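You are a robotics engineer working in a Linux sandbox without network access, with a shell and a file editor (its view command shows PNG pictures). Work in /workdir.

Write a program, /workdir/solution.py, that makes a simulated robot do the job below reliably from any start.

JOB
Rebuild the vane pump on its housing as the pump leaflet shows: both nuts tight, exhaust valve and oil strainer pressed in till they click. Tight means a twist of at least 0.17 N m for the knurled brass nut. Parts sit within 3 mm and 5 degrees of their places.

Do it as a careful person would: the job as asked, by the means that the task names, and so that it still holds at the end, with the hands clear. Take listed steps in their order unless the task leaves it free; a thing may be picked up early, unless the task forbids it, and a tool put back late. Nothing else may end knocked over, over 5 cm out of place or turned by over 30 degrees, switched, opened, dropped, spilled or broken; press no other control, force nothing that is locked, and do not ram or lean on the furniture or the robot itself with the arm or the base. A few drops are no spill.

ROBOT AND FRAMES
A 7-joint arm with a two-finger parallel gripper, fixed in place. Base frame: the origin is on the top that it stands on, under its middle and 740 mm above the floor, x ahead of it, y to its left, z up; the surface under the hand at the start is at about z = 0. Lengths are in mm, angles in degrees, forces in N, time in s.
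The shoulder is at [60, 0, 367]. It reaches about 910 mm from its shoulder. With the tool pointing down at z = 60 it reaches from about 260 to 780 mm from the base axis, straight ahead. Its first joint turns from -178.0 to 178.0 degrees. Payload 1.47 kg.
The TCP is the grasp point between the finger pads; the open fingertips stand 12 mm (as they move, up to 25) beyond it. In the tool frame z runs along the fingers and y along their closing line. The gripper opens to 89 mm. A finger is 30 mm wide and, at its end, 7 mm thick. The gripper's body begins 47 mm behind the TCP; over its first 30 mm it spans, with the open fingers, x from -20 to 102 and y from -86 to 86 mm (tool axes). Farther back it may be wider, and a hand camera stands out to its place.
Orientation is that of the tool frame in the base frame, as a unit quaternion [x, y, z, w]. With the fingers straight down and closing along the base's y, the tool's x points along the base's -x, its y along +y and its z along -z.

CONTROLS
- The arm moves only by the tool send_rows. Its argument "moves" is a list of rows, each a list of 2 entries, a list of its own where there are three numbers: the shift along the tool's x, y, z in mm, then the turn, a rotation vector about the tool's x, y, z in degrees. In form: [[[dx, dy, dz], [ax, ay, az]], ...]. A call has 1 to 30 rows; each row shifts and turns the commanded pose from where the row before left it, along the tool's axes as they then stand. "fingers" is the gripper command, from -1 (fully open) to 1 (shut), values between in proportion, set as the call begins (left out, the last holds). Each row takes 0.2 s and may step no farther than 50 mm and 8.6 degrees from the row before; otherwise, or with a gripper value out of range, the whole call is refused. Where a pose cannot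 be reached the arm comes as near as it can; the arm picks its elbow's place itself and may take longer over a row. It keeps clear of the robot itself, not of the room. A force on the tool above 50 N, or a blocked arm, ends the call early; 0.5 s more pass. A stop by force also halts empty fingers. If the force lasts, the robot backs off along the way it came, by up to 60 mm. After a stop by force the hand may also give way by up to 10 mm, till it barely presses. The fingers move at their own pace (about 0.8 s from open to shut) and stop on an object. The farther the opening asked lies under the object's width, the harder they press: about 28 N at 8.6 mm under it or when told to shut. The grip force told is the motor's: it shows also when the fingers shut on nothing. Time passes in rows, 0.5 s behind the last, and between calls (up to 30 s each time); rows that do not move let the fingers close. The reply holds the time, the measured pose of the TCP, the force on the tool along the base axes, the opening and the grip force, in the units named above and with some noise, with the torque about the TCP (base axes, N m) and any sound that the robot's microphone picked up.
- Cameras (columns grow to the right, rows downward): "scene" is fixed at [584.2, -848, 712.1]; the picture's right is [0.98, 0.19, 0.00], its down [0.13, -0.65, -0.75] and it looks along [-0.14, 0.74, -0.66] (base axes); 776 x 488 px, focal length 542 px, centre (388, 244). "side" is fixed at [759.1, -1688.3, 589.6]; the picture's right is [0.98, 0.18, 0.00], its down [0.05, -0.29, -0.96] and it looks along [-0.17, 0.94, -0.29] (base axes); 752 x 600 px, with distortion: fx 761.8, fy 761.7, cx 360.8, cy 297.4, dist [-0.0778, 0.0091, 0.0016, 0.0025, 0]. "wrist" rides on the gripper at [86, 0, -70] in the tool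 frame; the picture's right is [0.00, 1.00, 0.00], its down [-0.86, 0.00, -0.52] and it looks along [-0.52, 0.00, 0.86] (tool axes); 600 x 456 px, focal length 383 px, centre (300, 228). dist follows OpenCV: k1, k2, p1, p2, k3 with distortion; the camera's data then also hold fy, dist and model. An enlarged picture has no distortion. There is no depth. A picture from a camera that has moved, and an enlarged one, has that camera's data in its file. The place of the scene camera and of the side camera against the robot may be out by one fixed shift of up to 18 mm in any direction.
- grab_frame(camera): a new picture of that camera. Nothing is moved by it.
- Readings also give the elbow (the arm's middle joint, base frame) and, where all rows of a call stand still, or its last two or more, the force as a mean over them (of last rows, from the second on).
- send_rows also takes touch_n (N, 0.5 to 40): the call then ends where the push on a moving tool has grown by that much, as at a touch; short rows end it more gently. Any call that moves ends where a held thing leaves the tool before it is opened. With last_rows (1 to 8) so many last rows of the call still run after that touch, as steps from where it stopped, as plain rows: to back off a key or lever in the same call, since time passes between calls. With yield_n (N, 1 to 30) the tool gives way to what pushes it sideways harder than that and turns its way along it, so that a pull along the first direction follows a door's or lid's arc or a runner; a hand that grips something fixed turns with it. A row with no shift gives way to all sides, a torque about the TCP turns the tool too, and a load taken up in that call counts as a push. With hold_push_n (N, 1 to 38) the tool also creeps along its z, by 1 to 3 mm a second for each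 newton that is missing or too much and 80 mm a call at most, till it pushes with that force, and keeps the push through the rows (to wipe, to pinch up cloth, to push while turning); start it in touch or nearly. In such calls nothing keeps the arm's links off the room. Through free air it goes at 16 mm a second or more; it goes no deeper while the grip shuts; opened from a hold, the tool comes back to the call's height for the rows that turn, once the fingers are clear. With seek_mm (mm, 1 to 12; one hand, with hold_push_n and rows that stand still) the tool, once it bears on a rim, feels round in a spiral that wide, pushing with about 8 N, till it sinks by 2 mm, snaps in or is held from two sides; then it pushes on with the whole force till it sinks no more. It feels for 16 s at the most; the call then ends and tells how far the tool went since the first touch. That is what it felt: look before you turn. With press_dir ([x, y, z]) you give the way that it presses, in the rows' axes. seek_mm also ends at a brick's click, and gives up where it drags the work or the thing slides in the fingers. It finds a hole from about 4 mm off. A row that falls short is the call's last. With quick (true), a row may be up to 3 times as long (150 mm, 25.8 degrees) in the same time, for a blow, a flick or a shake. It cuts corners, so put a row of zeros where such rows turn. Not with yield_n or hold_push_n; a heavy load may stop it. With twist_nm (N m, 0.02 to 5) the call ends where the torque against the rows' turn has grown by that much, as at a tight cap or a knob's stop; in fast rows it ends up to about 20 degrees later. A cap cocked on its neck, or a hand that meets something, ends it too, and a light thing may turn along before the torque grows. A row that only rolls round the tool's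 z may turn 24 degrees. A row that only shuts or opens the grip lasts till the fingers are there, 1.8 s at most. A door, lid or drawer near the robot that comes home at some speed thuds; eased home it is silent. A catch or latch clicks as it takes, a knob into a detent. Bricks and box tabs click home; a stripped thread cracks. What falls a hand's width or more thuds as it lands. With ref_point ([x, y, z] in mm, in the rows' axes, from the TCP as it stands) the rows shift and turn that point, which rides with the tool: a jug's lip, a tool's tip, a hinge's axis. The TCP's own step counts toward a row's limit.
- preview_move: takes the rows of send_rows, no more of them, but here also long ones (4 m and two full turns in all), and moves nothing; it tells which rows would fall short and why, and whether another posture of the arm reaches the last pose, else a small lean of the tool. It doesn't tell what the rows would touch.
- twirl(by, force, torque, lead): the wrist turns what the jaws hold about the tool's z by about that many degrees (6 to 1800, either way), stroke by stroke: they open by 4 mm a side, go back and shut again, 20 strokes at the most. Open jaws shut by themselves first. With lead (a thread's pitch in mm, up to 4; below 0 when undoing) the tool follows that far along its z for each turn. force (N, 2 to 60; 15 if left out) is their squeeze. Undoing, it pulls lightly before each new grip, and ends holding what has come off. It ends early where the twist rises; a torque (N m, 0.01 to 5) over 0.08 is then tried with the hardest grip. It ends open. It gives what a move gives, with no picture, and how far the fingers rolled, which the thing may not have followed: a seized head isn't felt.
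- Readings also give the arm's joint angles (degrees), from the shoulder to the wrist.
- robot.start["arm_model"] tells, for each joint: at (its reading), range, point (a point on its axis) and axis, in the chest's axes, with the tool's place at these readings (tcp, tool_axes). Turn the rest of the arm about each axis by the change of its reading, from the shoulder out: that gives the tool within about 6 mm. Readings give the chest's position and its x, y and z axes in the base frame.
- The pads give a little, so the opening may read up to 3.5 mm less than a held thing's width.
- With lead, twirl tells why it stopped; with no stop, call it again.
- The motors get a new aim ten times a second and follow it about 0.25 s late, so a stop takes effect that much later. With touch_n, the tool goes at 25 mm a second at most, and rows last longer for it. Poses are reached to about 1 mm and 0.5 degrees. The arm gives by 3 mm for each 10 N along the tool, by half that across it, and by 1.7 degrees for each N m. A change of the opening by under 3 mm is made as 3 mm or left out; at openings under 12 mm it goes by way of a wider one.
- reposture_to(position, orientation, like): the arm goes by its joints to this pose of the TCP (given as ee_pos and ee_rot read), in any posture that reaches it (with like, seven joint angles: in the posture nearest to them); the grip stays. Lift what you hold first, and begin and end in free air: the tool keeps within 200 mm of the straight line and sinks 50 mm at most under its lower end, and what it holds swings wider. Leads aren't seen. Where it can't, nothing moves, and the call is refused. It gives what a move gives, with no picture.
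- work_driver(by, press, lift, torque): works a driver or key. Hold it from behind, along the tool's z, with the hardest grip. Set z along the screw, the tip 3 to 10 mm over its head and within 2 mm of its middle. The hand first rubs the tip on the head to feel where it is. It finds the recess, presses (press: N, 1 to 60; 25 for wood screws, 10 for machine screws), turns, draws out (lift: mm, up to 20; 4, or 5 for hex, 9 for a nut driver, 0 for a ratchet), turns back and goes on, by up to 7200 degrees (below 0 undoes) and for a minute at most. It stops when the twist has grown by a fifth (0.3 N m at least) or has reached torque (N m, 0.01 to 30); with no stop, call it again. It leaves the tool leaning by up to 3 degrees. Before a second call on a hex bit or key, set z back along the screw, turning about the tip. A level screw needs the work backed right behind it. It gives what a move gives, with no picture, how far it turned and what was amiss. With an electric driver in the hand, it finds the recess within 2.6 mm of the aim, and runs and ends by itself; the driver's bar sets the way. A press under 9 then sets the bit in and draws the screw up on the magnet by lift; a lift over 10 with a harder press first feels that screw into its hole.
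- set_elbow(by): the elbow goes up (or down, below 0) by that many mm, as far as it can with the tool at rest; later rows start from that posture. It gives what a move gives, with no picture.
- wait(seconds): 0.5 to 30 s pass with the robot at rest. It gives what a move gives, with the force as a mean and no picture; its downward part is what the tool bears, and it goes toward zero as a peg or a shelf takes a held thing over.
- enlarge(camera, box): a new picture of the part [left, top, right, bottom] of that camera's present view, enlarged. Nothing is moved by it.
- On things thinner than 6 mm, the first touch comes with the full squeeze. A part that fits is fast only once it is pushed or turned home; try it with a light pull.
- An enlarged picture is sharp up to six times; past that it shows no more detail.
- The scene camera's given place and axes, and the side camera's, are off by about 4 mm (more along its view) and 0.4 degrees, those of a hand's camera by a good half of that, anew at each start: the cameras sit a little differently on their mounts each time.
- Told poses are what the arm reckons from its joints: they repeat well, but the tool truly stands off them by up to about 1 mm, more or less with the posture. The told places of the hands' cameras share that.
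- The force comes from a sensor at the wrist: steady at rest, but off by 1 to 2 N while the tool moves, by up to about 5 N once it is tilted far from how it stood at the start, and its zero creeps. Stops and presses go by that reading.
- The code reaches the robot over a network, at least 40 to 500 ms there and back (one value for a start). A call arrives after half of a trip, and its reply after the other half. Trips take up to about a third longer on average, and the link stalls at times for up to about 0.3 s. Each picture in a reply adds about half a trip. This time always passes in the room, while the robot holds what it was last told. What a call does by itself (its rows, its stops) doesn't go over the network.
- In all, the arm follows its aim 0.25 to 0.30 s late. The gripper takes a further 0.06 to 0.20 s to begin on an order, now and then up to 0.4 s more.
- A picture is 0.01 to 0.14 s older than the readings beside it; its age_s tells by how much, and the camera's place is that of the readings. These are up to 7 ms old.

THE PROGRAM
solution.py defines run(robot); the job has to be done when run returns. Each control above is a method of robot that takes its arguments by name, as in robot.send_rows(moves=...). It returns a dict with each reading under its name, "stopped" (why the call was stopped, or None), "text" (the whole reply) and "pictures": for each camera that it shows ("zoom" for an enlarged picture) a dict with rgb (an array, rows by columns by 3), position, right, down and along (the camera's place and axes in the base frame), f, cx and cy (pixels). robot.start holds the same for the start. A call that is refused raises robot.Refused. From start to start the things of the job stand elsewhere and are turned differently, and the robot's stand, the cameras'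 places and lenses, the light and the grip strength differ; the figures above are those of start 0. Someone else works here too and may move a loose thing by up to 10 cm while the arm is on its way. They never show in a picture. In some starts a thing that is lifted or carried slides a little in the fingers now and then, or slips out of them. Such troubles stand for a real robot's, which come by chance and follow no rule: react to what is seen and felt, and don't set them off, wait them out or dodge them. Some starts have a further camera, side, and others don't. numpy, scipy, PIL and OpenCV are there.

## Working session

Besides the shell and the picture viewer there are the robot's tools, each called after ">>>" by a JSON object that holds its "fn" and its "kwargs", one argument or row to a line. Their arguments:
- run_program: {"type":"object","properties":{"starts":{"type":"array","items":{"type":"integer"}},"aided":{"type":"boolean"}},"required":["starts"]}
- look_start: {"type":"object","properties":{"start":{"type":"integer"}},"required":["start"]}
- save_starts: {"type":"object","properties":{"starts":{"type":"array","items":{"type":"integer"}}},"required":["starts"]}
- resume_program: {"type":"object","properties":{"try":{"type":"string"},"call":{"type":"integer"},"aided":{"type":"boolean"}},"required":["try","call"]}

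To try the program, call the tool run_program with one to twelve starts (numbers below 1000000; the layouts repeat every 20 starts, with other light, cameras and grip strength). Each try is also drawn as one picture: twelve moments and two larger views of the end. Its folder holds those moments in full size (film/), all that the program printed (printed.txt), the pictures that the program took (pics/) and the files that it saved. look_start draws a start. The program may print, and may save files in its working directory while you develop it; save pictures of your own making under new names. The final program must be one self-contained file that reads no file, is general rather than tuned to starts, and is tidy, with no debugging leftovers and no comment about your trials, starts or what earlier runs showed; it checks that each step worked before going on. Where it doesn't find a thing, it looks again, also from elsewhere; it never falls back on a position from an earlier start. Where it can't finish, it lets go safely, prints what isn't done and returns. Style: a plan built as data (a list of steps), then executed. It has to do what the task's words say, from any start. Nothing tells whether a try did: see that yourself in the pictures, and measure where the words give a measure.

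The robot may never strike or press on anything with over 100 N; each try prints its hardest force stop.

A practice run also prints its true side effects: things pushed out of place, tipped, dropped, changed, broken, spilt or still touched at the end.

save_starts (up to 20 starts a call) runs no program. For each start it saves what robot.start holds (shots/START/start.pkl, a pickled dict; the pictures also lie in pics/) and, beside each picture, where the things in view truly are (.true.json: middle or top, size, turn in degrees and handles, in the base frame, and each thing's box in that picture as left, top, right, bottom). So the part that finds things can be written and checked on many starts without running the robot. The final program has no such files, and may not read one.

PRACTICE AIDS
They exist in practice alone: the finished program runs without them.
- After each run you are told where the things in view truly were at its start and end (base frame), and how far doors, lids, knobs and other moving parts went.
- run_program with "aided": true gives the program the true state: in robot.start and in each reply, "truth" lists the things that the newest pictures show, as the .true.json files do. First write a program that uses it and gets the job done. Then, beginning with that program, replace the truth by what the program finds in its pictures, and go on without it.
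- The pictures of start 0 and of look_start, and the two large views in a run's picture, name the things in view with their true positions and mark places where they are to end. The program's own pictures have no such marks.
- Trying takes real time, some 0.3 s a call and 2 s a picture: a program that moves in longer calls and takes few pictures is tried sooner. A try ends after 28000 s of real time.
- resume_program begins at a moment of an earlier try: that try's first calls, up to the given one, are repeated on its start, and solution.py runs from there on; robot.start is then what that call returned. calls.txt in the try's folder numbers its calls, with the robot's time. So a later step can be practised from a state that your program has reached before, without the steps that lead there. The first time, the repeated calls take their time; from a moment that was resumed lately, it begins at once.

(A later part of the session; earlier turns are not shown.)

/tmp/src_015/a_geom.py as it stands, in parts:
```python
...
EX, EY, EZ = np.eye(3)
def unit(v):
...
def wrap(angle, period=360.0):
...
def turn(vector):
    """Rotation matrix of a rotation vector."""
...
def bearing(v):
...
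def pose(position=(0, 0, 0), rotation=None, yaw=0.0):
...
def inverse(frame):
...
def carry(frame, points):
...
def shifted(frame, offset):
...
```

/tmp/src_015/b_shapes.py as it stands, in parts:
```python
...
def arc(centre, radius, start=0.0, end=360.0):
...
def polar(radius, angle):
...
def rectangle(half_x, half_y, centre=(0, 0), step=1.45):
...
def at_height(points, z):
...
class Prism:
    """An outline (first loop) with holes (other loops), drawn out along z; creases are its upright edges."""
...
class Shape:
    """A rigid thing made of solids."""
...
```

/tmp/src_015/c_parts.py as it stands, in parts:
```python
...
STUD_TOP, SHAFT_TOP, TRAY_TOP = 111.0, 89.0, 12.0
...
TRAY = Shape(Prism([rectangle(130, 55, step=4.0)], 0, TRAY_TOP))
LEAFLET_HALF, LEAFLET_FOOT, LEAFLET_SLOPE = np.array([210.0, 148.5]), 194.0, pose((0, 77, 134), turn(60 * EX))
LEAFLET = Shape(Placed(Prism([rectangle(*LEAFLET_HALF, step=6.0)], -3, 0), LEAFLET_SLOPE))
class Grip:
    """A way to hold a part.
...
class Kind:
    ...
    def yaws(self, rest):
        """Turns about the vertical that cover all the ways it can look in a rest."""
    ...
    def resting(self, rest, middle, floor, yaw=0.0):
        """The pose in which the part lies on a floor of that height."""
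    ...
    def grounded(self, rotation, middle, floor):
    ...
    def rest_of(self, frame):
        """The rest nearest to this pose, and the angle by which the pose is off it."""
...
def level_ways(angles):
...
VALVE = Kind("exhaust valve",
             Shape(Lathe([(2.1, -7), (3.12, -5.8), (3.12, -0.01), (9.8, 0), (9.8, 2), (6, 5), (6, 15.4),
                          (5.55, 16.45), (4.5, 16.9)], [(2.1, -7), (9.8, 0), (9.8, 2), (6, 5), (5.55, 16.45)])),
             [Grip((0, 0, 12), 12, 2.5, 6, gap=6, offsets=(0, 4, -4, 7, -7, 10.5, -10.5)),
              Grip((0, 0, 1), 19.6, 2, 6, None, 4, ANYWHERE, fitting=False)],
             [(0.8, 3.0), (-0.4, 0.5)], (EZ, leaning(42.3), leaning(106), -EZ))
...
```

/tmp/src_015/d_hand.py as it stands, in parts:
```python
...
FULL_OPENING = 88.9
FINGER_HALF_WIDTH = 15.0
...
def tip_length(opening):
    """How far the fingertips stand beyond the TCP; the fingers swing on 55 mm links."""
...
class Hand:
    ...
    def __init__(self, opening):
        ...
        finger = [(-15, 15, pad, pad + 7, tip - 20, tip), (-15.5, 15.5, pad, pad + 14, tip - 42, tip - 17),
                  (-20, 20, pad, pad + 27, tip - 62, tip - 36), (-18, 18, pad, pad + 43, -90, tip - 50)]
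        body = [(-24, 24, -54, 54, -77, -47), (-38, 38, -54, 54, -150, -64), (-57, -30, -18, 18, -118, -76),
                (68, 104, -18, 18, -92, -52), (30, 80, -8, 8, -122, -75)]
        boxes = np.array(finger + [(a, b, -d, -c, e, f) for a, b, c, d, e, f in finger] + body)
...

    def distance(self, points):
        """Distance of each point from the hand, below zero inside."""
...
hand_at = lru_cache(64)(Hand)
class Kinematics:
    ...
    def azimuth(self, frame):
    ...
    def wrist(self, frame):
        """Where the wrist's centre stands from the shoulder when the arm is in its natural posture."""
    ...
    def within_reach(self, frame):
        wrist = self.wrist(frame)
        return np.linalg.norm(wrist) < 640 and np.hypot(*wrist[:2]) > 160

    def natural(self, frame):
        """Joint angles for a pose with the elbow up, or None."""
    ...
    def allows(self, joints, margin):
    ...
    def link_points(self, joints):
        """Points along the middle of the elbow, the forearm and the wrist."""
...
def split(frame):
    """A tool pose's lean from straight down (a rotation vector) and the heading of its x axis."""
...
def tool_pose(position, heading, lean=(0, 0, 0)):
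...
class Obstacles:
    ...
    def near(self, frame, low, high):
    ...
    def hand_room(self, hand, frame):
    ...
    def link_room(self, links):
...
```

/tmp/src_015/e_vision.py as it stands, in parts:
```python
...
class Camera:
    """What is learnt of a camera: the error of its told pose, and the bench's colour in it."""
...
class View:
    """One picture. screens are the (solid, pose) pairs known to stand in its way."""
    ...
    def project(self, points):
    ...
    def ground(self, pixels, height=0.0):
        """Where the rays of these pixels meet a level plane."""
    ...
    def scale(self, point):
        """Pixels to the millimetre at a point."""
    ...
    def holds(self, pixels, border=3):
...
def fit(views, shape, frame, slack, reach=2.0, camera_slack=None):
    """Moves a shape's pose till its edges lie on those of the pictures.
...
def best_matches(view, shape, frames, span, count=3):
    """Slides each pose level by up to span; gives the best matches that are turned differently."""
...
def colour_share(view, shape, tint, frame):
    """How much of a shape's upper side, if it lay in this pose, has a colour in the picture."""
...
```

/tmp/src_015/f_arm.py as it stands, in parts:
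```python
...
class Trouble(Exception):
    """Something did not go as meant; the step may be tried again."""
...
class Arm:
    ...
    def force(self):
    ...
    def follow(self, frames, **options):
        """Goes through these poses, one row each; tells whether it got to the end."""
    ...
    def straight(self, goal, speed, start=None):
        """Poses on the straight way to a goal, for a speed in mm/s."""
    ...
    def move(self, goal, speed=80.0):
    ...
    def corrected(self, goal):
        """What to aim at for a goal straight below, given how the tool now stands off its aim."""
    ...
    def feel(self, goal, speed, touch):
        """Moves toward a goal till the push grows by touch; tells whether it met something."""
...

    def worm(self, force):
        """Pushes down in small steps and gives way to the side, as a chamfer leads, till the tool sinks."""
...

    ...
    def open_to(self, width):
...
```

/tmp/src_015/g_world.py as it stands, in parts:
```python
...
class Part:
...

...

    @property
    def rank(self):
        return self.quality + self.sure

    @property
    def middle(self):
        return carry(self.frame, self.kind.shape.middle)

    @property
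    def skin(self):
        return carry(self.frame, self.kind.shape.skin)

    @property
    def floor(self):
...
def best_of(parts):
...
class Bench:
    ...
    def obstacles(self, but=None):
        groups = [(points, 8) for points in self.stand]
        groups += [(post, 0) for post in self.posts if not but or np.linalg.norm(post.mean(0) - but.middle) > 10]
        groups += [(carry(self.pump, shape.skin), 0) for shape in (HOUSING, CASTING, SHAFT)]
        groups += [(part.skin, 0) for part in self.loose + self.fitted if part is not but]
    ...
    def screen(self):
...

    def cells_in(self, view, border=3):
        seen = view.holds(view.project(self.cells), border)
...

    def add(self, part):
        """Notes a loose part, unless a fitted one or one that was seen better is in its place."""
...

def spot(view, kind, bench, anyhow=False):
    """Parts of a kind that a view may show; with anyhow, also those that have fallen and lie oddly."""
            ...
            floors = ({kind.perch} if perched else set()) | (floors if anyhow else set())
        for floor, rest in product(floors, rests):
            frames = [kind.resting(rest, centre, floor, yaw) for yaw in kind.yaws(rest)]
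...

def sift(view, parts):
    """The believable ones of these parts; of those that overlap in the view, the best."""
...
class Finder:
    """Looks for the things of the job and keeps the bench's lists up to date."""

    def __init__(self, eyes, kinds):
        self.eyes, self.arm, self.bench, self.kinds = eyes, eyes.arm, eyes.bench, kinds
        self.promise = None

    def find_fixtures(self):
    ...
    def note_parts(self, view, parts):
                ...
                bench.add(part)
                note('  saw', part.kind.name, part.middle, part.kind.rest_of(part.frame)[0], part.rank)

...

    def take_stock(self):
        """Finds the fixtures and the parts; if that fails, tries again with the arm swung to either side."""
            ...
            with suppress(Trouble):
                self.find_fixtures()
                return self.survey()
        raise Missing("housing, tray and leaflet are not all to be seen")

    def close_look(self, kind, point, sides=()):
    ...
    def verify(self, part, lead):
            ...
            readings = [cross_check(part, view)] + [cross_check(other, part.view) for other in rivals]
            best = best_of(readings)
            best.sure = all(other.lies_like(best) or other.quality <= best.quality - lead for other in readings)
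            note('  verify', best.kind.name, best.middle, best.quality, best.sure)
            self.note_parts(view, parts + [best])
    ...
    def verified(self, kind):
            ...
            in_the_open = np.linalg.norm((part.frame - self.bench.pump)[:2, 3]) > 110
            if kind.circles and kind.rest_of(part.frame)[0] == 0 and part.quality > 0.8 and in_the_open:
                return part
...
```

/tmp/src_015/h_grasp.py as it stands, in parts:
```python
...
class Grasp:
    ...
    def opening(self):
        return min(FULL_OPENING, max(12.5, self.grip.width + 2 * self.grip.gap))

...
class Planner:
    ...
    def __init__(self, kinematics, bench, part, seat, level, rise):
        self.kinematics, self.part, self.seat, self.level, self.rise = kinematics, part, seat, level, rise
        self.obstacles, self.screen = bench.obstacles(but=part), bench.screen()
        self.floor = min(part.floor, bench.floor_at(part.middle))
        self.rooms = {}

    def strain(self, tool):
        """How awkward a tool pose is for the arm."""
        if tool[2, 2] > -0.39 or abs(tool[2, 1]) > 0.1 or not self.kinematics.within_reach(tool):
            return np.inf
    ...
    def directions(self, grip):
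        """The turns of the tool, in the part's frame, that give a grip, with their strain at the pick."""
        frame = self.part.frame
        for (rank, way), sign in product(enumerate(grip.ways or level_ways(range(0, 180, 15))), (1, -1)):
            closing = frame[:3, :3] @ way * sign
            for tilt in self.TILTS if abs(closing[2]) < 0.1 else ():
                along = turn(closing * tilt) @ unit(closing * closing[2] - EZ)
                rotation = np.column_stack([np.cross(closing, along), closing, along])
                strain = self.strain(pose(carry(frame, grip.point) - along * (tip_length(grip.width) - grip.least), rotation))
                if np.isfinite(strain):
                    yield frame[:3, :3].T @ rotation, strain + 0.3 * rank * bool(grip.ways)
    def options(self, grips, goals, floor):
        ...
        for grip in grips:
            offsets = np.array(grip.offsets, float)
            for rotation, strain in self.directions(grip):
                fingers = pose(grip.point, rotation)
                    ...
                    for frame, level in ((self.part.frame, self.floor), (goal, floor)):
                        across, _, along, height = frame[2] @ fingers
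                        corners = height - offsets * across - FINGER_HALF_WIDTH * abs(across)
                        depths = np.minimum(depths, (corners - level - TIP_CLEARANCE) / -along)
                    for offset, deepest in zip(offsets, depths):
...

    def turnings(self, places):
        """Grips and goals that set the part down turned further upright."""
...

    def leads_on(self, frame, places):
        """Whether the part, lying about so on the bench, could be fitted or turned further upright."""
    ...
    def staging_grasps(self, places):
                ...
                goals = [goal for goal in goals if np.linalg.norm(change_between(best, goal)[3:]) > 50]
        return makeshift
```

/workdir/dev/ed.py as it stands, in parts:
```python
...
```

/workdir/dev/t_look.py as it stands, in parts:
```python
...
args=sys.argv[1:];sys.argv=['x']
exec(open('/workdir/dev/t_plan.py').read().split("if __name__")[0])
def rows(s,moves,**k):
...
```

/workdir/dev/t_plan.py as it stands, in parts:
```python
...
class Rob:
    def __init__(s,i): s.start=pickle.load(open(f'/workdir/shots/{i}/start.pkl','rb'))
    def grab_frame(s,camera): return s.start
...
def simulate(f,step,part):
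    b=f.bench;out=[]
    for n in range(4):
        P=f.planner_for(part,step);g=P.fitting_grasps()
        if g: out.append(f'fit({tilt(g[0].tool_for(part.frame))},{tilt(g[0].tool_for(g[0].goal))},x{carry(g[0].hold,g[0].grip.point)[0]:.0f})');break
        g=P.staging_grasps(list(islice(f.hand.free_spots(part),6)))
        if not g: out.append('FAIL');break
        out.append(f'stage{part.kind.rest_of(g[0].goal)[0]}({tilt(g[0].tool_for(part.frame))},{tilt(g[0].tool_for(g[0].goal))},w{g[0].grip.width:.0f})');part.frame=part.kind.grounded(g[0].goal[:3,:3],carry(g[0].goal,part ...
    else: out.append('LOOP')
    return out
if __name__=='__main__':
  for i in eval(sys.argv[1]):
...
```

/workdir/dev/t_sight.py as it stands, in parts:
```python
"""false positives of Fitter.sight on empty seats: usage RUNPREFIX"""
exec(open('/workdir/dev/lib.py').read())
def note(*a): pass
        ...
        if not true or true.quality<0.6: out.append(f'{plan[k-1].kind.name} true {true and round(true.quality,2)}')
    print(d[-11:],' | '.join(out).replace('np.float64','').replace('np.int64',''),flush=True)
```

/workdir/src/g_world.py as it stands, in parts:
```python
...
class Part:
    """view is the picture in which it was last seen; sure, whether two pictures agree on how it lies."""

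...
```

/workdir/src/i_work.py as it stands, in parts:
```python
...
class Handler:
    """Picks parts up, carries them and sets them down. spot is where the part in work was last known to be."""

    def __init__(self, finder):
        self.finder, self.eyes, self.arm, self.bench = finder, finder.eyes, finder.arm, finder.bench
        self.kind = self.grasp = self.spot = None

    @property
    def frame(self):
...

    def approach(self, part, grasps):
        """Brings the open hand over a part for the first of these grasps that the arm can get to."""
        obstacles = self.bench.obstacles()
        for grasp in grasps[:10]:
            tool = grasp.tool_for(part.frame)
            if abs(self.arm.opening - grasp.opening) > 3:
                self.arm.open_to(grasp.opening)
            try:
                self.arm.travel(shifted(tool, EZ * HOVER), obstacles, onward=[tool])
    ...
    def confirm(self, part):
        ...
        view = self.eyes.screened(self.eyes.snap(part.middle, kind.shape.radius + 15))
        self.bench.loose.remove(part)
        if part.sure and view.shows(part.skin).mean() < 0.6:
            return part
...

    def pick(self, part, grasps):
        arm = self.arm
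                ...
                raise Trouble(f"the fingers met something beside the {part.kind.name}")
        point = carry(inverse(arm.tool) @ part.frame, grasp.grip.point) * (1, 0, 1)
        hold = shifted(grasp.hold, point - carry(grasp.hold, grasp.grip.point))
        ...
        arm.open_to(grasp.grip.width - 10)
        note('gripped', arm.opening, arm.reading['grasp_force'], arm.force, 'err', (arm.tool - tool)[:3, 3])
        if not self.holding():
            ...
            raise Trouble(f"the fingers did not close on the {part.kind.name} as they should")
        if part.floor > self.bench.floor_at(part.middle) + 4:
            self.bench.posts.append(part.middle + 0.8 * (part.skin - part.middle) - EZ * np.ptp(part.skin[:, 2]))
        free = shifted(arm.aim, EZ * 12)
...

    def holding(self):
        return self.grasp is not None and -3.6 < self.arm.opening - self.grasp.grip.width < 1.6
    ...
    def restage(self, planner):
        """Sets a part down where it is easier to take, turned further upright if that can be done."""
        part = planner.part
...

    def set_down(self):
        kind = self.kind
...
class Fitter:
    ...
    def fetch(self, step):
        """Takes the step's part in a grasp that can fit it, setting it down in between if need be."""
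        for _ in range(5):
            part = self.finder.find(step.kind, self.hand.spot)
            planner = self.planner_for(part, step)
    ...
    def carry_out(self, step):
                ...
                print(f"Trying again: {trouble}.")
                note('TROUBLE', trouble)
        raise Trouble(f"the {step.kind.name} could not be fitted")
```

View /workdir/v/m.png

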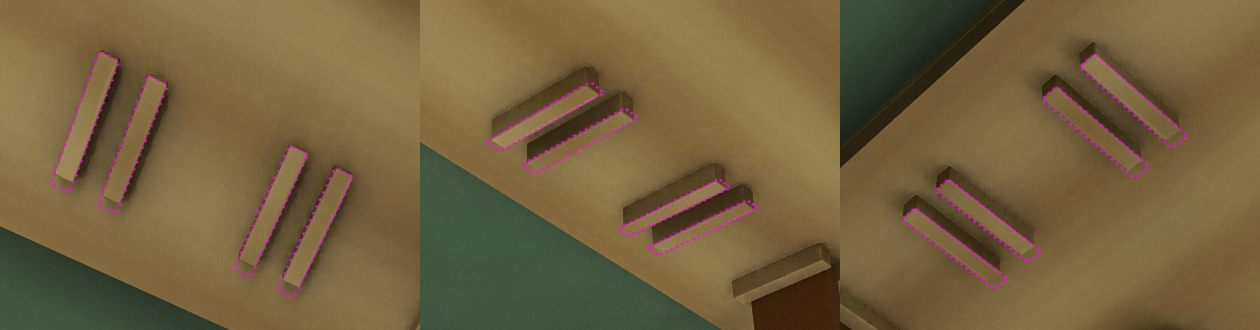

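```bash
cd /workdir && python3 - <<'E'
exec(open('/workdir/dev/ed.py').read())
sub('c_parts.py',
 ('LEAFLET_HALF, LEAFLET_FOOT, LEAFLET_SLOPE =','''HOLDERS = [Shape(Prism([arc((x, -30), radius)], TRAY_TOP, 20)) for x, radius in ((-93.5, 10), (-23.5, 5.5), (36.5, 5.5))]
HOLDERS += [Shape(Prism([rectangle(7, 12, (x, 27.5))], TRAY_TOP, 18)) for x in (-108, -68, -28, 12)]
LEAFLET_HALF, LEAFLET_FOOT, LEAFLET_SLOPE ='''))
sub('g_world.py',
 ('''        groups = [(points, 8) for points in self.stand]
        groups += [(post, 0) for post in self.posts if not but or np.linalg.norm(post.mean(0) - but.middle) > 10]
''','''        posts = self.posts + [carry(self.tray, holder.skin) for holder in HOLDERS]
        groups = [(points, 8) for points in self.stand]
        groups += [(post, 0) for post in posts if not but or np.linalg.norm((post.mean(0) - but.skin.mean(0))[:2]) > 8]
'''),
 ('''                self.find_fixtures()
                return self.survey()
''','''                self.find_fixtures()
                self.survey()
                return self.align_tray()
'''),
 ('''    def take_stock(self):''','''    def align_tray(self):
        """Turns the tray's frame so that its holders are under the parts that stand on it."""
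        bench = self.bench

        def held(tray):
            holders = carry(tray, [holder.middle for holder in HOLDERS])
            return sum(np.linalg.norm((holders - part.middle)[:, :2], axis=1).min() < 8 for part in bench.loose)

        bench.tray = max(bench.tray, bench.tray @ pose(yaw=180), key=held)

    def take_stock(self):'''),
 ('''    @property
    def floor(self):
        return self.skin[:, 2].min()
''','''    @property
    def floor(self):
        return self.skin[:, 2].min()

    @property
    def rest(self):
        return self.kind.rest_of(self.frame)[0]

    @property
    def tilt(self):
        """The angle by which it is off its nearest rest, as when it leans on something."""
        return self.kind.rest_of(self.frame)[1]
'''),
 ('if kind.circles and kind.rest_of(part.frame)[0] == 0 and part.quality > 0.8 and in_the_open:','if kind.circles and part.quality > 0.8 and in_the_open and not part.rest and part.tilt < 1 and kind not in self.fallen:'),
 ('        self.promise = None\n','        self.promise, self.fallen = None, set()\n'),
 ('''"""Looks for the things of the job and keeps the bench's lists up to date."""''','''"""Looks for the things of the job and keeps the bench's lists up to date; fallen are the kinds that may lie anyhow."""'''),
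 ('''def spot(view, kind, bench, anyhow=False):''','''def leant(view, part):
    """Fits a part that may lean on something, with its lowest point on the same floor."""
    kind, parts = part.kind, []
    for way in [np.zeros(3), *level_ways(range(0, 360, 90))]:
        frame = kind.grounded(turn(14 * way) @ part.frame[:3, :3], part.middle, part.floor)
        for reach in (0.12 * kind.shape.radius + 1, 1.5):
            middle = carry(frame, kind.shape.middle) if reach == 1.5 else part.middle
            height = carry(kind.grounded(frame[:3, :3], middle, part.floor), kind.shape.middle)[2]
            frame = kind.grounded(frame[:3, :3], view.ground(view.project(middle), height), part.floor)
            frame = fit([view], kind.shape, frame, (4, 4, 1, 8, 8, 6), reach)
        parts.append(Part(kind, frame, likeness(view, kind, frame) - 0.1, view))
    return best_of(parts)


def triangulated(part, other):
    """A part that leans or lies on something, from its readings in two views."""
    kind, views, parts = part.kind, [other.view, part.view], []
    rays = np.column_stack([seen.middle - seen.view.eye for seen in (part, other)])
    lengths = np.linalg.lstsq(rays * (1, -1), other.view.eye - part.view.eye, rcond=None)[0]
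    middle = (part.view.eye + other.view.eye + rays @ lengths) / 2
    for seen in (part, other):
        frame = shifted(seen.frame, middle - seen.middle)
        for reach in (4, 2, 1):
            frame = fit(views, kind.shape, frame, (2, 2, 2, 8, 8, 8), reach)
        quality = np.sqrt(np.prod([likeness(view, kind, frame) for view in views])) - 0.1
        parts.append(Part(kind, frame, quality, other.view, True))
    return best_of(parts)


def spot(view, kind, bench, anyhow=False):'''),
 (('        for floor, rest in product(floors, rests):','def sift('),'''        parts = []
        for floor, rest in product(floors, rests):
            frames = [kind.resting(rest, centre, floor, yaw) for yaw in kind.yaws(rest)]
            frames = [shifted(frame, view.ground(view.project(centre), carry(frame, mark)[2]) - carry(frame, mark))
                      for frame in frames]
            if mark is not kind.face or colour_share(view, kind.shape, kind.tint, frames[0]) > 0.2:
                frames = best_matches(view, kind.shape, frames, 2 if mark is kind.face else 8, 1 if kind.flat else 3)
                parts += [settle(view, kind, frame) for frame in frames]
        yield from parts
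        parts.sort(key=lambda part: -part.quality)
        if anyhow and parts and 0.12 < parts[0].quality < 0.7:
            yield from (part for part in (leant(view, level) for level in parts[:2]) if part.tilt > 3)


'''),
 ('''            best = best_of(readings)
''','''            if best_of(readings).quality < 0.7 or best_of(readings).tilt > 3:
                free = [triangulated(part, other) for other in sorted(rivals, key=lambda other: -other.quality)[:4]
                        if other.kind is part.kind]
                readings = [other for other in readings if other.tilt < 3 or not free]
                readings += [other for other in free if self.bench.props_up(other) or not readings]
            best = best_of(readings)
'''),
 ('''    def cells_in(self, view''','''    def props_up(self, part):
        """Whether a part stands off the floor as if it lay or leant on something."""
        lift = part.floor - self.floor_at(part.skin[::7]).min()
        return lift > -2.5 and (lift > 3 or np.radians(part.tilt) * part.kind.shape.radius > 1.5)

    def cells_in(self, view'''),
 ("note('  verify', best.kind.name, best.middle, best.quality, best.sure)","note('  verify', best.kind.name, best.middle, best.rest, best.tilt, best.quality, best.sure)"),
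 ("part.middle, part.kind.rest_of(part.frame)[0], part.rank)","part.middle, part.rest, part.tilt, part.rank)"),
)
E
python3 dev/build.py
```

```text
2351 lines
```

```bash
cd /workdir && python3 - <<'E'
exec(open('/workdir/dev/ed.py').read())
sub('h_grasp.py',
 ('        return min(FULL_OPENING, max(12.5, self.grip.width + 2 * self.grip.gap))','        return self.grip.width and min(FULL_OPENING, max(12.5, self.grip.width + 2 * self.grip.gap))'),
 ('        self.obstacles, self.screen = bench.obstacles(but=part), bench.screen()\n','        self.bench, self.obstacles, self.screen = bench, bench.obstacles(but=part), bench.screen()\n'),
 ('''    def strain(self, tool):
        """How awkward a tool pose is for the arm."""
        if tool[2, 2] > -0.39 or abs(tool[2, 1]) > 0.1 or''','''    def strain(self, tool, slope=0.1):
        """How awkward a tool pose is for the arm; the fingers' closing line may slope by that much at most."""
        if tool[2, 2] > -0.39 or abs(tool[2, 1]) > slope or'''),
 ('''        frame = self.part.frame
        for (rank, way)''','''        frame, slope = self.part.frame, min(0.5, 0.1 + np.radians(self.part.tilt))
        for (rank, way)'''),
 ('if abs(closing[2]) < 0.1 else ():','if abs(closing[2]) < slope else ():'),
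 ('''                strain = self.strain(pose(carry(frame, grip.point) - along * (tip_length(grip.width) - grip.least), rotation))
''','''                tool = pose(carry(frame, grip.point) - along * (tip_length(grip.width) - grip.least), rotation)
                strain = self.strain(tool, slope)
'''),
 ('''                        across, _, along, height = frame[2] @ fingers
                        corners = height - offsets * across - FINGER_HALF_WIDTH * abs(across)
''','''                        across, aslant, along, height = frame[2] @ fingers
                        corners = height - offsets * across - FINGER_HALF_WIDTH * abs(across) - span * abs(aslant)
'''),
 ('            offsets = np.array(grip.offsets, float)\n','            offsets, span = np.array(grip.offsets, float), grip.width / 2 + grip.gap + 7\n'),
 (('    def turnings(self, places):','    def leads_on('),'''    def layings(self, rest, place, drop=0.0):
        kind = self.part.kind
        return [kind.resting(rest, place, drop, yaw) @ twin for yaw in range(0, 360, 20) for twin in kind.twins]

    def turnings(self, places):
        """Grips and goals that set the part down turned further upright."""
        kind = self.part.kind
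        for rest, drop, place in product(range(kind.stemmed, self.part.rest), (0.0, 4.5), places):
            yield kind.grips, self.layings(rest, place, drop)

    def shiftings(self, places):
        """Grips and goals that set the part down as it lies."""
        kind, rotation = self.part.kind, self.part.frame[:3, :3]
        for grips, place in product((kind.grips, list(self.rough_grips()) if kind.round else []), places):
            if self.part.tilt > 3 and not kind.round:
                yield grips, self.layings(self.part.rest, place)
            yield grips, [kind.grounded(turn(EZ * yaw) @ rotation, place, 0.0) for yaw in range(0, 360, 20)]

'''),
 ('''        return makeshift
''','''        return makeshift

    def stances(self, point, opening):
        """Tool poses of all headings and tilts with the lowest edge of the fingertips just over the floor at a point."""
        for heading, tilt in product(range(0, 360, 15), (0, 20, -20, 32, -32, 42, -42)):
            tool = tool_pose((0, 0, 0), heading) @ pose(rotation=turn(EY * tilt))
            edge = carry(tool, (-np.sign(tool[2, 0].round(6)) * FINGER_HALF_WIDTH, 0, tip_length(opening)))
            yield shifted(tool, np.array([*point[:2], self.floor + 1.5]) - edge)

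    def access(self, stroke):
        """From how many sides the open hand could get at the part after it has been pushed by a stroke."""
        part, room = self.part, self.obstacles.part_room
        rooms = [room(part.kind.shape, shifted(part.frame, stroke * share + 3 * EZ)) for share in np.linspace(0, 1, 7)]
        if min(rooms) < min(rooms[0], 2) - 0.5 or rooms[-1] < 2 or np.ptp(self.bench.floor_at(part.skin + stroke)) > 0:
            return 0
        opening = min(FULL_OPENING, round(2 * part.kind.shape.radius))
        return sum(self.kinematics.within_reach(tool) and self.obstacles.hand_room(hand_at(opening), shifted(tool, EZ * 2)) > 3
                   for tool in self.stances(part.middle + stroke, opening))

    def shoves(self):
        """Ways to push the part to where it is easier to get at, with the shut fingers or with one open finger."""
        part, options = self.part, []
        for way, length in product(level_ways(range(0, 360, 15)), (35, 70)):
            access = self.access(way * length)
            for opening in (0, FULL_OPENING) if access else ():
                for tool in self.stances(part.middle + way * opening / 2, opening):
                    if abs(way @ tool[:3, 1]) > 0.99 or abs(way @ tool[:3, 1]) < 0.01 and not opening:
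                        cost = self.strain(tool) + (length + opening) / 4 - 30 * np.log(access)
                        options.append((cost, opening, tool, way, length))
        for cost, opening, tool, way, length in sorted(options, key=lambda option: option[0]):
            for back in np.arange(0, part.kind.shape.radius + 40, 1.5) if np.isfinite(cost) else ():
                hold = inverse(shifted(tool, -way * back)) @ part.frame
                if hand_at(opening).distance(carry(hold, part.kind.shape.skin[::3])).min() > 2.5:
                    grasp = Grasp(Grip((0, 0, 0), opening, 0, 0), hold, shifted(part.frame, way * (length + 3)))
                    if all(self.room(grasp, shifted(part.frame, way * gone), HOVER) > 1 for gone in range(0, length + 8, 7)):
                        yield grasp
                    break
'''),
)
sub('i_work.py',
 ('''    """Picks parts up, carries them and sets them down. spot is where the part in work was last known to be."""
''','''    """Picks parts up, carries them and sets them down.

    spot is where the part in work was last known to be; misses are the tool poses at which picks have failed.
    """
'''),
 ('        self.kind = self.grasp = self.spot = None\n','        self.kind = self.grasp = self.spot = None\n        self.misses = []\n'),
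 ('''        for grasp in grasps[:10]:
            tool''','''        for grasp in islice((grasp for grasp in grasps if not self.has_failed(grasp.tool_for(part.frame))), 10):
            tool'''),
 ('''    def approach(self, part, grasps):''','''    def has_failed(self, tool):
        return sum(np.linalg.norm((tool - miss)[:3, 3]) < 15 and abs(tool[:3, 1] @ miss[:3, 1]) > 0.94 for miss in self.misses) > 1

    def approach(self, part, grasps):'''),
 (('    def pick(self, part, grasps):','        point = carry(inverse(arm.tool)'),'''    def reach_down(self, part, grasps):
        """Lowers the fingers beside a part; gives the part as it lies and the grasp that was chosen."""
        arm = self.arm
        self.spot = part.middle
        grasp = self.approach(part, grasps)
        part = self.confirm(part)
        tool = grasp.tool_for(part.frame)
        tips = carry(tool, hand_at(grasp.opening).corners)[:, 2].min()
        overlap = part.skin[:, 2].max() - tips
        arm.move(shifted(tool, EZ * (overlap + 5)), 60)
        if not arm.follow(arm.straight(arm.corrected(tool), 12) + [arm.corrected(tool)] * 2, touch_n=4):
            if arm.tool[2, 3] - tool[2, 3] > 1.2:
                self.misses.append(tool)
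                raise Trouble(f"the fingers met something beside the {part.kind.name}")
        if overlap < 4.5:
            arm.alight()
        return part, grasp

    def pick(self, part, grasps):
        arm = self.arm
        part, grasp = self.reach_down(part, grasps)
'''),
 (", 'err', (arm.tool - tool)[:3, 3])",", 'err', (arm.tool - grasp.tool_for(part.frame))[:3, 3])"),
 ('''            arm.open_to(grasp.opening)
            raise Trouble(f"the fingers did not''','''            self.misses.append(arm.tool)
            arm.open_to(grasp.opening)
            raise Trouble(f"the fingers did not'''),
 ('        if part.floor > self.bench.floor_at(part.middle) + 4:\n','        if part.kind.flat and part.floor > self.bench.floor_at(part.middle) + 4:\n'),
 ('''    def holding(self):''','''    def shove(self, part, shoves):
        """Pushes a part along the floor and looks where it has got to."""
        arm = self.arm
        seen, grasp = self.reach_down(part, shoves)
        stroke, start = (grasp.goal - part.frame)[:3, 3], arm.tool
        arm.feel(shifted(arm.aim, stroke), 20, 8)
        note('shoved', stroke, (arm.tool - start)[:3, 3], arm.force)
        self.spot = seen.middle + (arm.tool - start)[:3, 3]
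        arm.move(shifted(arm.aim, EZ - 4 * unit(stroke)), 20)
        self.rise(HOVER)
        self.finder.look_again(part.kind, self.spot)

    def holding(self):'''),
 (('''        """Sets a part down where it is easier to take, turned''','    def set_down(self):'),'''        """Brings a part to where it is easier to take, turned further upright if that can be done."""
        part = planner.part
        grasps = planner.staging_grasps(list(islice(self.free_spots(part), 6)))
        note('restage', part.rest, [part.kind.rest_of(g.goal)[0] for g in grasps[:1]])
        try:
            self.pick(part, grasps)
        except NoWay:
            try:
                return self.shove(part, planner.shoves())
            finally:
                self.bench.forget(part)
        return self.set_down()

'''),
 ('        self.bench.loose.remove(part)\n        if part.sure and','        self.bench.forget(part)\n        if part.sure and'),
 ('''                note('TROUBLE', trouble)
''','''                note('TROUBLE', trouble)
                self.finder.fallen.add(step.kind)
'''),
)
sub('g_world.py',
 ('        self.bench.loose.remove(part)\n','        self.bench.forget(part)\n'),
 ('''    def add(self, part):''','''    def forget(self, part):
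        self.loose = [other for other in self.loose if other is not part]

    def add(self, part):'''))
sub('f_arm.py',
 ('''    def worm(self, force):''','''    def alight(self):
        """Sinks the last millimetres, till the fingertips rest lightly on the floor."""
        for _ in range(7):
            if self.force[2] < 0.8:
                self.follow([shifted(self.aim, -EZ * 0.6)] * 2)
                note('    alight', self.tool[2, 3], self.force)

    def worm(self, force):'''))
E
python3 dev/build.py; python3 - <<'E'
s=open('/workdir/dev/t_plan.py').read()
s=s.replace("        if not g: out.append('FAIL');break\n","""        if not g:
            t=time.time();g=list(islice(P.shoves(),1))
            if not g: out.append('FAIL');break
            out.append(f'shove({tilt(g[0].tool_for(part.frame))},w{g[0].opening},{(g[0].goal-part.frame)[:2,3].round()},{time.time()-t:.0f}s)');part.frame=g[0].goal;continue
""").replace("range(4):\n        P=","range(5):\n        P=")
open('/workdir/dev/t_plan.py','w').write(s)
E
OMP_NUM_THREADS=1 timeout 500 python3 dev/t_plan.py '[7,17]' 2>&1 | cut -c1-700
```

```text
2436 lines
7 | 22s | middle plate@802:fit(32,32,x-12) | oil strainer@808:FAIL | exhaust valve@808:FAIL
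17 | 69s | middle plate@788:fit(24,24,x-11) | green vane@505:stage0(0,0,w20)>fit(0,0,x4) | green vane@529:stage1(24,24,w20)>stage0(64,26,w20)>fit(0,0,x-4) | oil strainer@577:fit(56,34,x-11) | exhaust valve@577:stage1(64,0,w20)>fit(40,2,x0)
```

```bash
cd /workdir; cat > /tmp/t7.py <<'E'
import sys;sys.argv=['x']
exec(open('/workdir/dev/t_plan.py').read().split("if __name__")[0])
f,plan=setup(7);b=f.bench;b.loose=[p for p in b.loose if p.kind is VALVE];part=b.loose[0]
P=f.planner_for(part,plan[-1])
print('leaflet-local',carry(inverse(b.leaflet),part.middle),carry(inverse(b.leaflet),f.arm.kinematics.shoulder))
for L in (35,70): print([(a,int(P.access(w*L))) for a,w in zip(range(0,360,15),level_ways(range(0,360,15)))])
kin=f.arm.kinematics
for a in range(150,270,15):
  way=level_ways([a])[0]
  for tool in P.stances(part.middle+way*(44-13),FULL_OPENING):
    if abs(way@tool[:3,1])>.99 and np.isfinite(P.strain(tool)):
        h=hand_at(FULL_OPENING);pts,m=P.obstacles.near(tool,h.corners.min(0),h.corners.max(0));d=h.distance(pts)-m
        j=kin.natural(tool)
        print(a,tilt(tool),round(split(tool)[1]),round(d.min(),1) if len(d) else None,pts[d.argmin()].round() if len(d) else '',kin.allows(j,5),j is not None and round(P.obstacles.link_room(kin.link_points(j))))
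E
OMP_NUM_THREADS=1 python3 /tmp/t7.py
```

```text
leaflet-local [288.4   57.94   8.64] [-435.38 -300.45  367.2 ]
[(0, 0), (15, 0), (30, 0), (45, 0), (60, 0), (75, 0), (90, 0), (105, 0), (120, 0), (135, 0), (150, 0), (165, 2), (180, 6), (195, 6), (210, 6), (225, 2), (240, 2), (255, 0), (270, 0), (285, 0), (300, 0), (315, 0), (330, 0), (345, 0)]
[(0, 0), (15, 0), (30, 0), (45, 0), (60, 0), (75, 0), (90, 0), (105, 0), (120, 0), (135, 0), (150, 10), (165, 20), (180, 20), (195, 17), (210, 12), (225, 3), (240, 0), (255, 0), (270, 0), (285, 0), (300, 0), (315, 0), (330, 0), (345, 0)]
165 42 75 -38.9 [   2.    7. -114.] True -38
165 42 -105 -38.9 [  -2.   -7. -114.] True -38
180 42 90 -32.2 [   7.   25. -113.] True -12
180 42 -90 -32.2 [  -7.  -25. -113.] True -12
195 32 105 -11.8 [  28.   45. -112.] True 17
195 42 105 -21.5 [  19.   36. -101.] True 13
195 32 -75 -11.8 [ -28.  -45. -112.] True 17
195 42 -75 -21.5 [ -19.  -36. -101.] True 13
210 42 120 -9.7 [ 31.  47. -89.] False 35
210 42 -60 -9.7 [-31. -47. -89.] True 35
225 42 135 -2.9 [ 18.  71. -88.] True 54
225 42 -45 -2.9 [-18. -71. -88.] True 54
```

```bash
cd /workdir && cat > /tmp/t7.py <<'E'
import sys;sys.argv=['x']
exec(open('/workdir/dev/t_plan.py').read().split("if __name__")[0])
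f,plan=setup(7);b=f.bench;b.loose=[p for p in b.loose if p.kind is VALVE];part=b.loose[0]
P=f.planner_for(part,plan[-1]);kin=f.arm.kinematics;az=kin.azimuth(part.frame)
print(kin.limits[3], np.linalg.norm(kin.points[3]-kin.points[1]), np.linalg.norm(kin.points[5]-kin.points[3]))
for h in range(25,75,5):
  row=[]
  for t in (32,40,48,56,64):
    T=tool_pose((0,0,0),az+h,np.cross(-EZ,at_height(polar(t,az+h),0.)))
    e=carry(T,(-np.sign(T[2,0])*15,0,24.8));A=shifted(T,np.array([*part.middle[:2],1.5])-e)
    way=level_ways([az+h-90])[0];e=carry(T,(-np.sign(T[2,0])*15,0,12));B=shifted(T,np.array([*part.middle[:2],1.5])-e+way*30)
    j=kin.natural(A)
    row.append(f"{np.linalg.norm(kin.wrist(A)):.0f}{'*' if kin.allows(j,5) else ' '}h{P.obstacles.hand_room(hand_at(32),A):3.0f} l{0 if j is None else P.obstacles.link_room(kin.link_points(j)):3.0f} /{np.linalg.norm(kin.wrist(B)):.0f} h{P.obstacles.hand_room(hand_at(88.9),B):3.0f}")
  print(h,' | '.join(row))
print([round(wrap(bearing(part.frame[:3,:3]@g.ways[0])-az-90,180)) for g in P.rough_grips()],[round(g.width) for g in P.rough_grips()])
E
OMP_NUM_THREADS=1 python3 /tmp/t7.py
```

```text
[ -3. 181.] 297.69630553823134 351.1206327847841
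25 644*h -6 l 47 /666 h -3 | 628*h -9 l 54 /652 h -8 | 618*h-12 l 60 /643 h-11 | 613*h-15 l 10 /638 h-14 | 613*h-19 l-31 /638 h-17
30 648*h -3 l 52 /672 h -1 | 633*h -6 l 59 /659 h -5 | 623*h -8 l 66 /650 h -8 | 618*h-11 l 18 /645 h-11 | 618 h-14 l-30 /644 h-13
35 653 h  0 l  0 /679 h  1 | 639*h -3 l 65 /666 h -2 | 629*h -6 l 72 /658 h -4 | 625*h -8 l 33 /653 h -7 | 624 h-10 l-21 /653 h -9
40 659 h  3 l  0 /687 h  4 | 646*h  0 l 71 /675 h  2 | 637*h -2 l 77 /667 h -0 | 633*h -4 l 52 /663 h -2 | 633*h -6 l -3 /663 h -4
45 666 h  6 l  0 /695 h  7 | 654 h  4 l  0 /684 h  5 | 646*h  2 l 82 /677 h  4 | 643*h  1 l 63 /674 h  2 | 644*h -1 l 23 /675 h  1
50 673 h  9 l  0 /703 h 10 | 663 h  7 l  0 /694 h  9 | 657 h  6 l  0 /689 h  8 | 655 h  5 l  0 /687 h  7 | 657 h  4 l  0 /689 h  5
55 681 h 12 l  0 /712 h 13 | 673 h 11 l  0 /705 h 12 | 669 h 10 l  0 /701 h 12 | 668 h  9 l  0 /700 h 11 | 671 h  9 l  0 /703 h 10
60 690 h 14 l  0 /722 h 16 | 684 h 14 l  0 /716 h 16 | 681 h 14 l  0 /714 h 15 | 682 h 13 l  0 /715 h 15 | 687 h 13 l  0 /719 h 15
65 699 h 17 l  0 /732 h 18 | 696 h 17 l  0 /728 h 18 | 695 h 17 l  0 /728 h 18 | 698 h 17 l  0 /730 h 18 | 704 h 17 l  0 /736 h 19
70 709 h 18 l  0 /741 h 19 | 708 h 18 l  0 /740 h 20 | 709 h 18 l  0 /742 h 20 | 714 h 20 l  0 /746 h 21 | 722 h 21 l  0 /753 h 23
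[-24, -18, -12, -6, 0, 6, 12, 18, 24, 30, 36, 42, 48, 54, 60, 66, 72, 78, 84, 90, -84, -78, -66, -60, -54, -48, -42, -36] [21, 22, 22, 22, 22, 23, 24, 24, 25, 25, 25, 25, 25, 25, 24, 24, 24, 23, 22, 22, 22, 21, 19, 20, 20, 20, 20, 19]
```

```bash
cd /workdir && cat > /tmp/t.py <<'E'
exec(open('/workdir/dev/lib.py').read())
ims=[];cand=[]
for i in range(20):
    s=pickle.load(open(f'shots/{i}/start.pkl','rb'));T=pose(s['ee_pos'],Rotation.from_quat(s['ee_rot']).as_matrix())
    for c in ('scene','side'):
        if c not in s['pictures']: continue
        v=View(s['pictures'][c],Camera(s['pictures'][c]));p=carry(T,(0,0,-100))
        if v.holds(v.project(p),35):
            e=carry(inverse(T),v.eye);cand.append((round(abs(wrap(bearing(e),180))),round(v.scale(p),2),i,c,v,T))
print([c[:4] for c in sorted(cand,key=lambda c:c[:2])])
pick=[];
for a in (10,30,45,60,80):
    c=min(cand,key=lambda c:abs(c[0]-a)-40*c[1]);cand.remove(c);_,sc,i,cam,v,T=c
    k=3.2/sc;o=v.project(carry(T,(0,0,-85)))-np.array([200,330])/k
    im=cv2.warpAffine(v.rgb[:,:,::-1],np.array([[k,0,-o[0]*k],[0,k,-o[1]*k]]),(400,640),flags=cv2.INTER_CUBIC)
    for z in (-70,-95,-120,-145):
        st=np.vstack([arc((0,16),38,0,180),arc((0,-16),38,180,360)])
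        for loop,col in ((rectangle(38,54),(0,0,255)),(st,(255,0,0))):
            u=(v.project(carry(T,at_height(loop,z)))-o)*k;dots(im,u[[u[:,0].argmin(),u[:,0].argmax()]],col,50)
    ims.append(cv2.putText(cv2.resize(im,None,fx=.7,fy=.7),f'{i} {cam} az{c[0]}',(3,12),0,.4,(0,255,255)))
cv2.imwrite('v/m.png',np.hstack(ims))
E
python3 /tmp/t.py | sed 's/np.float64//g'
```

```text
[(10, (1.04), 6, 'scene'), (12, (0.59), 8, 'side'), (28, (0.54), 6, 'side'), (30, (0.41), 11, 'side'), (33, (0.62), 12, 'side'), (43, (0.64), 2, 'side'), (43, (1.02), 9, 'scene'), (45, (0.95), 19, 'side'), (55, (0.63), 19, 'scene'), (58, (0.87), 10, 'scene'), (60, (1.27), 16, 'scene'), (62, (0.49), 7, 'side'), (62, (0.67), 14, 'side'), (67, (0.52), 10, 'side'), (67, (0.71), 15, 'side'), (69, (0.71), 17, 'side'), (75, (0.95), 13, 'scene'), (75, (1.07), 15, 'scene'), (76, (0.53), 5, 'side'), (76, (0.57), 9, 'side'), (76, (0.6), 3, 'scene'), (78, (0.42), 1, 'side'), (78, (0.46), 18, 'side'), (79, (0.52), 0, 'side'), (81, (0.83), 0, 'scene'), (81, (0.93), 17, 'scene'), (84, (0.53), 4, 'side')]
```

View /workdir/v/m.png

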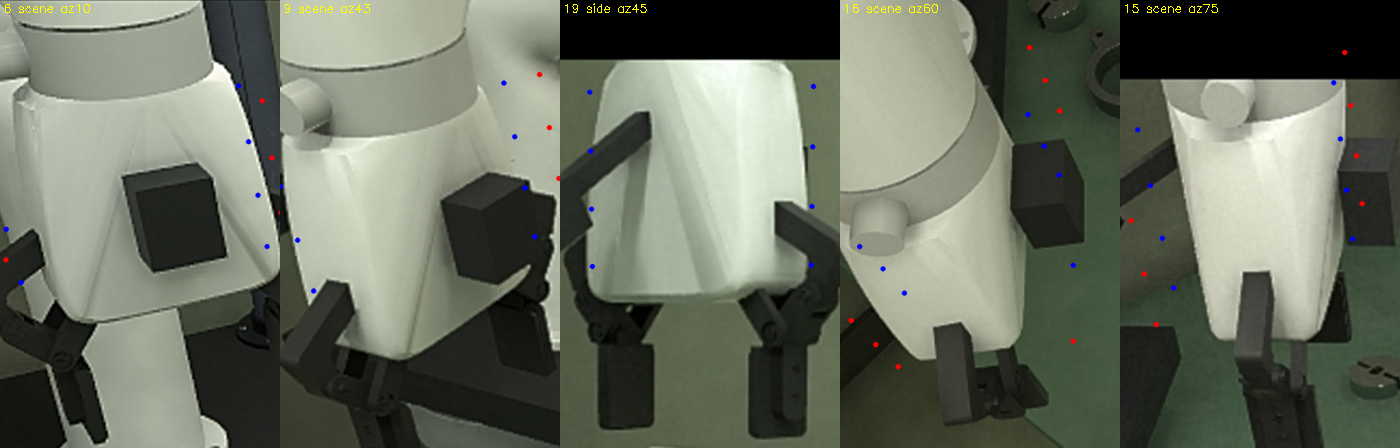

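```bash
cd /workdir && python3 - <<'E'
exec(open('/workdir/dev/ed.py').read())
sub('d_hand.py',
 ('''        body = [(-24, 24, -54, 54, -77, -47), (-38, 38, -54, 54, -150, -64), (-57, -30, -18, 18, -118, -76),
                (68, 104, -18, 18, -92, -52), (30, 80, -8, 8, -122, -75)]''',
  '''        body = [(-21, 21, -54, 54, -95, -47), (-17, 17, -53, 53, -150, -95), (-30, 30, -40, 40, -150, -58),
                (-38, 38, -25, 25, -150, -95), (-57, -30, -18, 18, -118, -76),
                (68, 104, -18, 18, -92, -52), (30, 80, -8, 8, -122, -75)]'''),
 ('np.linalg.norm(wrist) < 640 and','np.linalg.norm(wrist) < 642 and'))
E
OMP_NUM_THREADS=1 python3 /tmp/t7.py | head -6;  OMP_NUM_THREADS=1 timeout 500 python3 dev/t_plan.py '[7]' 2>&1 | cut -c1-700
```

```text
[ -3. 181.] 297.69630553823134 351.1206327847841
25 644*h -5 l 47 /666 h -3 | 628*h -9 l 54 /652 h -8 | 618*h-12 l 60 /643 h-11 | 613*h-15 l 10 /638 h-14 | 613*h-19 l-31 /638 h-17
30 648*h -3 l 52 /672 h -1 | 633*h -6 l 59 /659 h -5 | 623*h -8 l 66 /650 h -8 | 618*h-11 l 18 /645 h-11 | 618 h-14 l-30 /644 h-13
35 653 h  0 l  0 /679 h  1 | 639*h -3 l 65 /666 h -2 | 629*h -6 l 72 /658 h -4 | 625*h -8 l 33 /653 h -7 | 624 h-10 l-21 /653 h -9
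40 659 h  3 l  0 /687 h  4 | 646*h  0 l 71 /675 h  2 | 637*h -2 l 77 /667 h -0 | 633*h -4 l 52 /663 h -2 | 633*h -6 l -3 /663 h -4
45 666 h  6 l  0 /695 h  7 | 654 h  4 l  0 /684 h  5 | 646*h  2 l 82 /677 h  4 | 643*h  1 l 63 /674 h  2 | 644*h -1 l 23 /675 h  1
7 | 24s | middle plate@802:fit(32,32,x-12) | oil strainer@808:FAIL | exhaust valve@808:FAIL
```

```bash
cd /workdir && python3 - <<'E'
import cv2,numpy as np
a=cv2.imread('runs/015_start34/film/07_752s.png');print(a.shape)
def c(f,x,y):
    a=cv2.imread(f);return cv2.resize(a[y-70:y+70,x-60:x+60],None,fx=3.5,fy=3.5,interpolation=cv2.INTER_CUBIC)
cv2.imwrite('v/m.png',np.hstack([c('runs/015_start34/film/07_752s.png',270,240),c('runs/015_start34/film/11_1611s.png',365,110),c('runs/015_start34/film/05_387s.png',365,170)]))
E
```

```text
(400, 640, 3)
```

View /workdir/v/m.png

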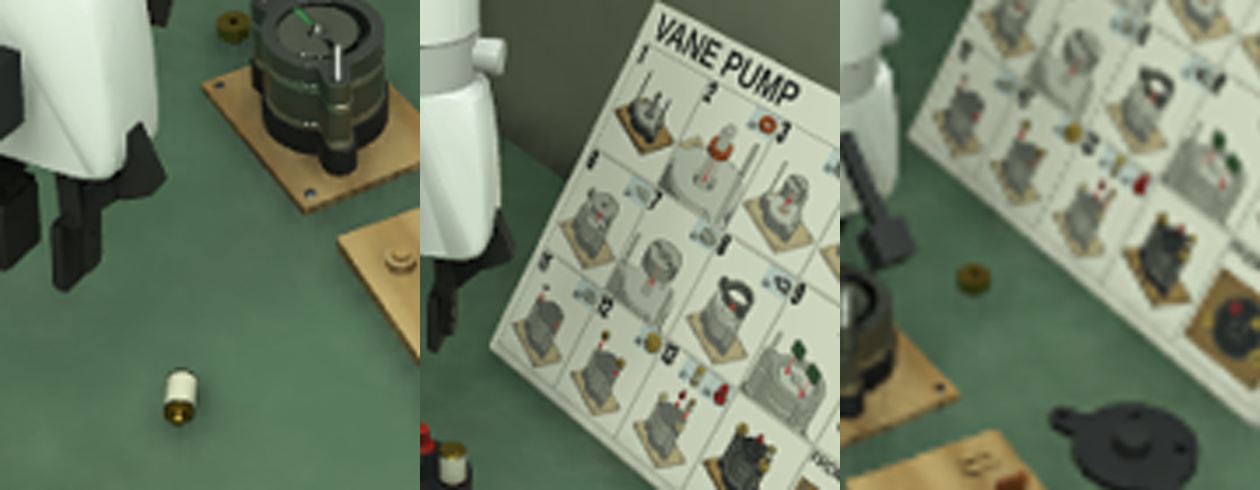

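```bash
cd /workdir && python3 - <<'E'
exec(open('/workdir/dev/ed.py').read())
sub('d_hand.py',('(-20, 20, pad, pad + 27, tip - 62, tip - 36), (-18, 18, pad, pad + 43, -90, tip - 50)]','(-20, 20, pad, pad + 27, tip - 75, tip - 36), (-9, 9, pad, 56 + 0.68 * pad, -60 - 0.62 * pad, tip - 52)]'))
E
OMP_NUM_THREADS=1 python3 /tmp/t7.py | head -6;  OMP_NUM_THREADS=1 timeout 500 python3 dev/t_plan.py '[7,5]' 2>&1 | cut -c1-700
```

```text
[ -3. 181.] 297.69630553823134 351.1206327847841
25 644*h -3 l 47 /666 h  3 | 628*h -6 l 54 /652 h -3 | 618*h -9 l 60 /643 h -8 | 613*h-12 l 10 /638 h-10 | 613*h-15 l-31 /638 h-12
30 648*h  1 l 52 /672 h  3 | 633*h -4 l 59 /659 h -1 | 623*h -8 l 66 /650 h -4 | 618*h-11 l 18 /645 h -7 | 618 h-12 l-30 /644 h-10
35 653 h -1 l  0 /679 h  5 | 639*h -7 l 65 /666 h  2 | 629*h-10 l 72 /658 h -2 | 625*h-10 l 33 /653 h -4 | 624 h-11 l-21 /653 h -6
40 659 h -3 l  0 /687 h  7 | 646*h -5 l 71 /675 h  5 | 637*h -7 l 77 /667 h  2 | 633*h -9 l 52 /663 h  0 | 633*h-11 l -3 /663 h -2
45 666 h -0 l  0 /695 h 10 | 654 h -2 l  0 /684 h  8 | 646*h -4 l 82 /677 h  6 | 643*h -5 l 63 /674 h  5 | 644*h -6 l 23 /675 h  3
7 | 24s | middle plate@802:fit(32,32,x-12) | oil strainer@808:FAIL | exhaust valve@808:FAIL
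5 | 43s | tall ring@163:stage0(16,16,w13)>fit(0,0,x0) | oil strainer@788:stage1(24,24,w18)>fit(24,66,x-4) | exhaust valve@788:stage2(24,24,w20)>stage1(0,64,w12)>fit(32,10,x10)
```

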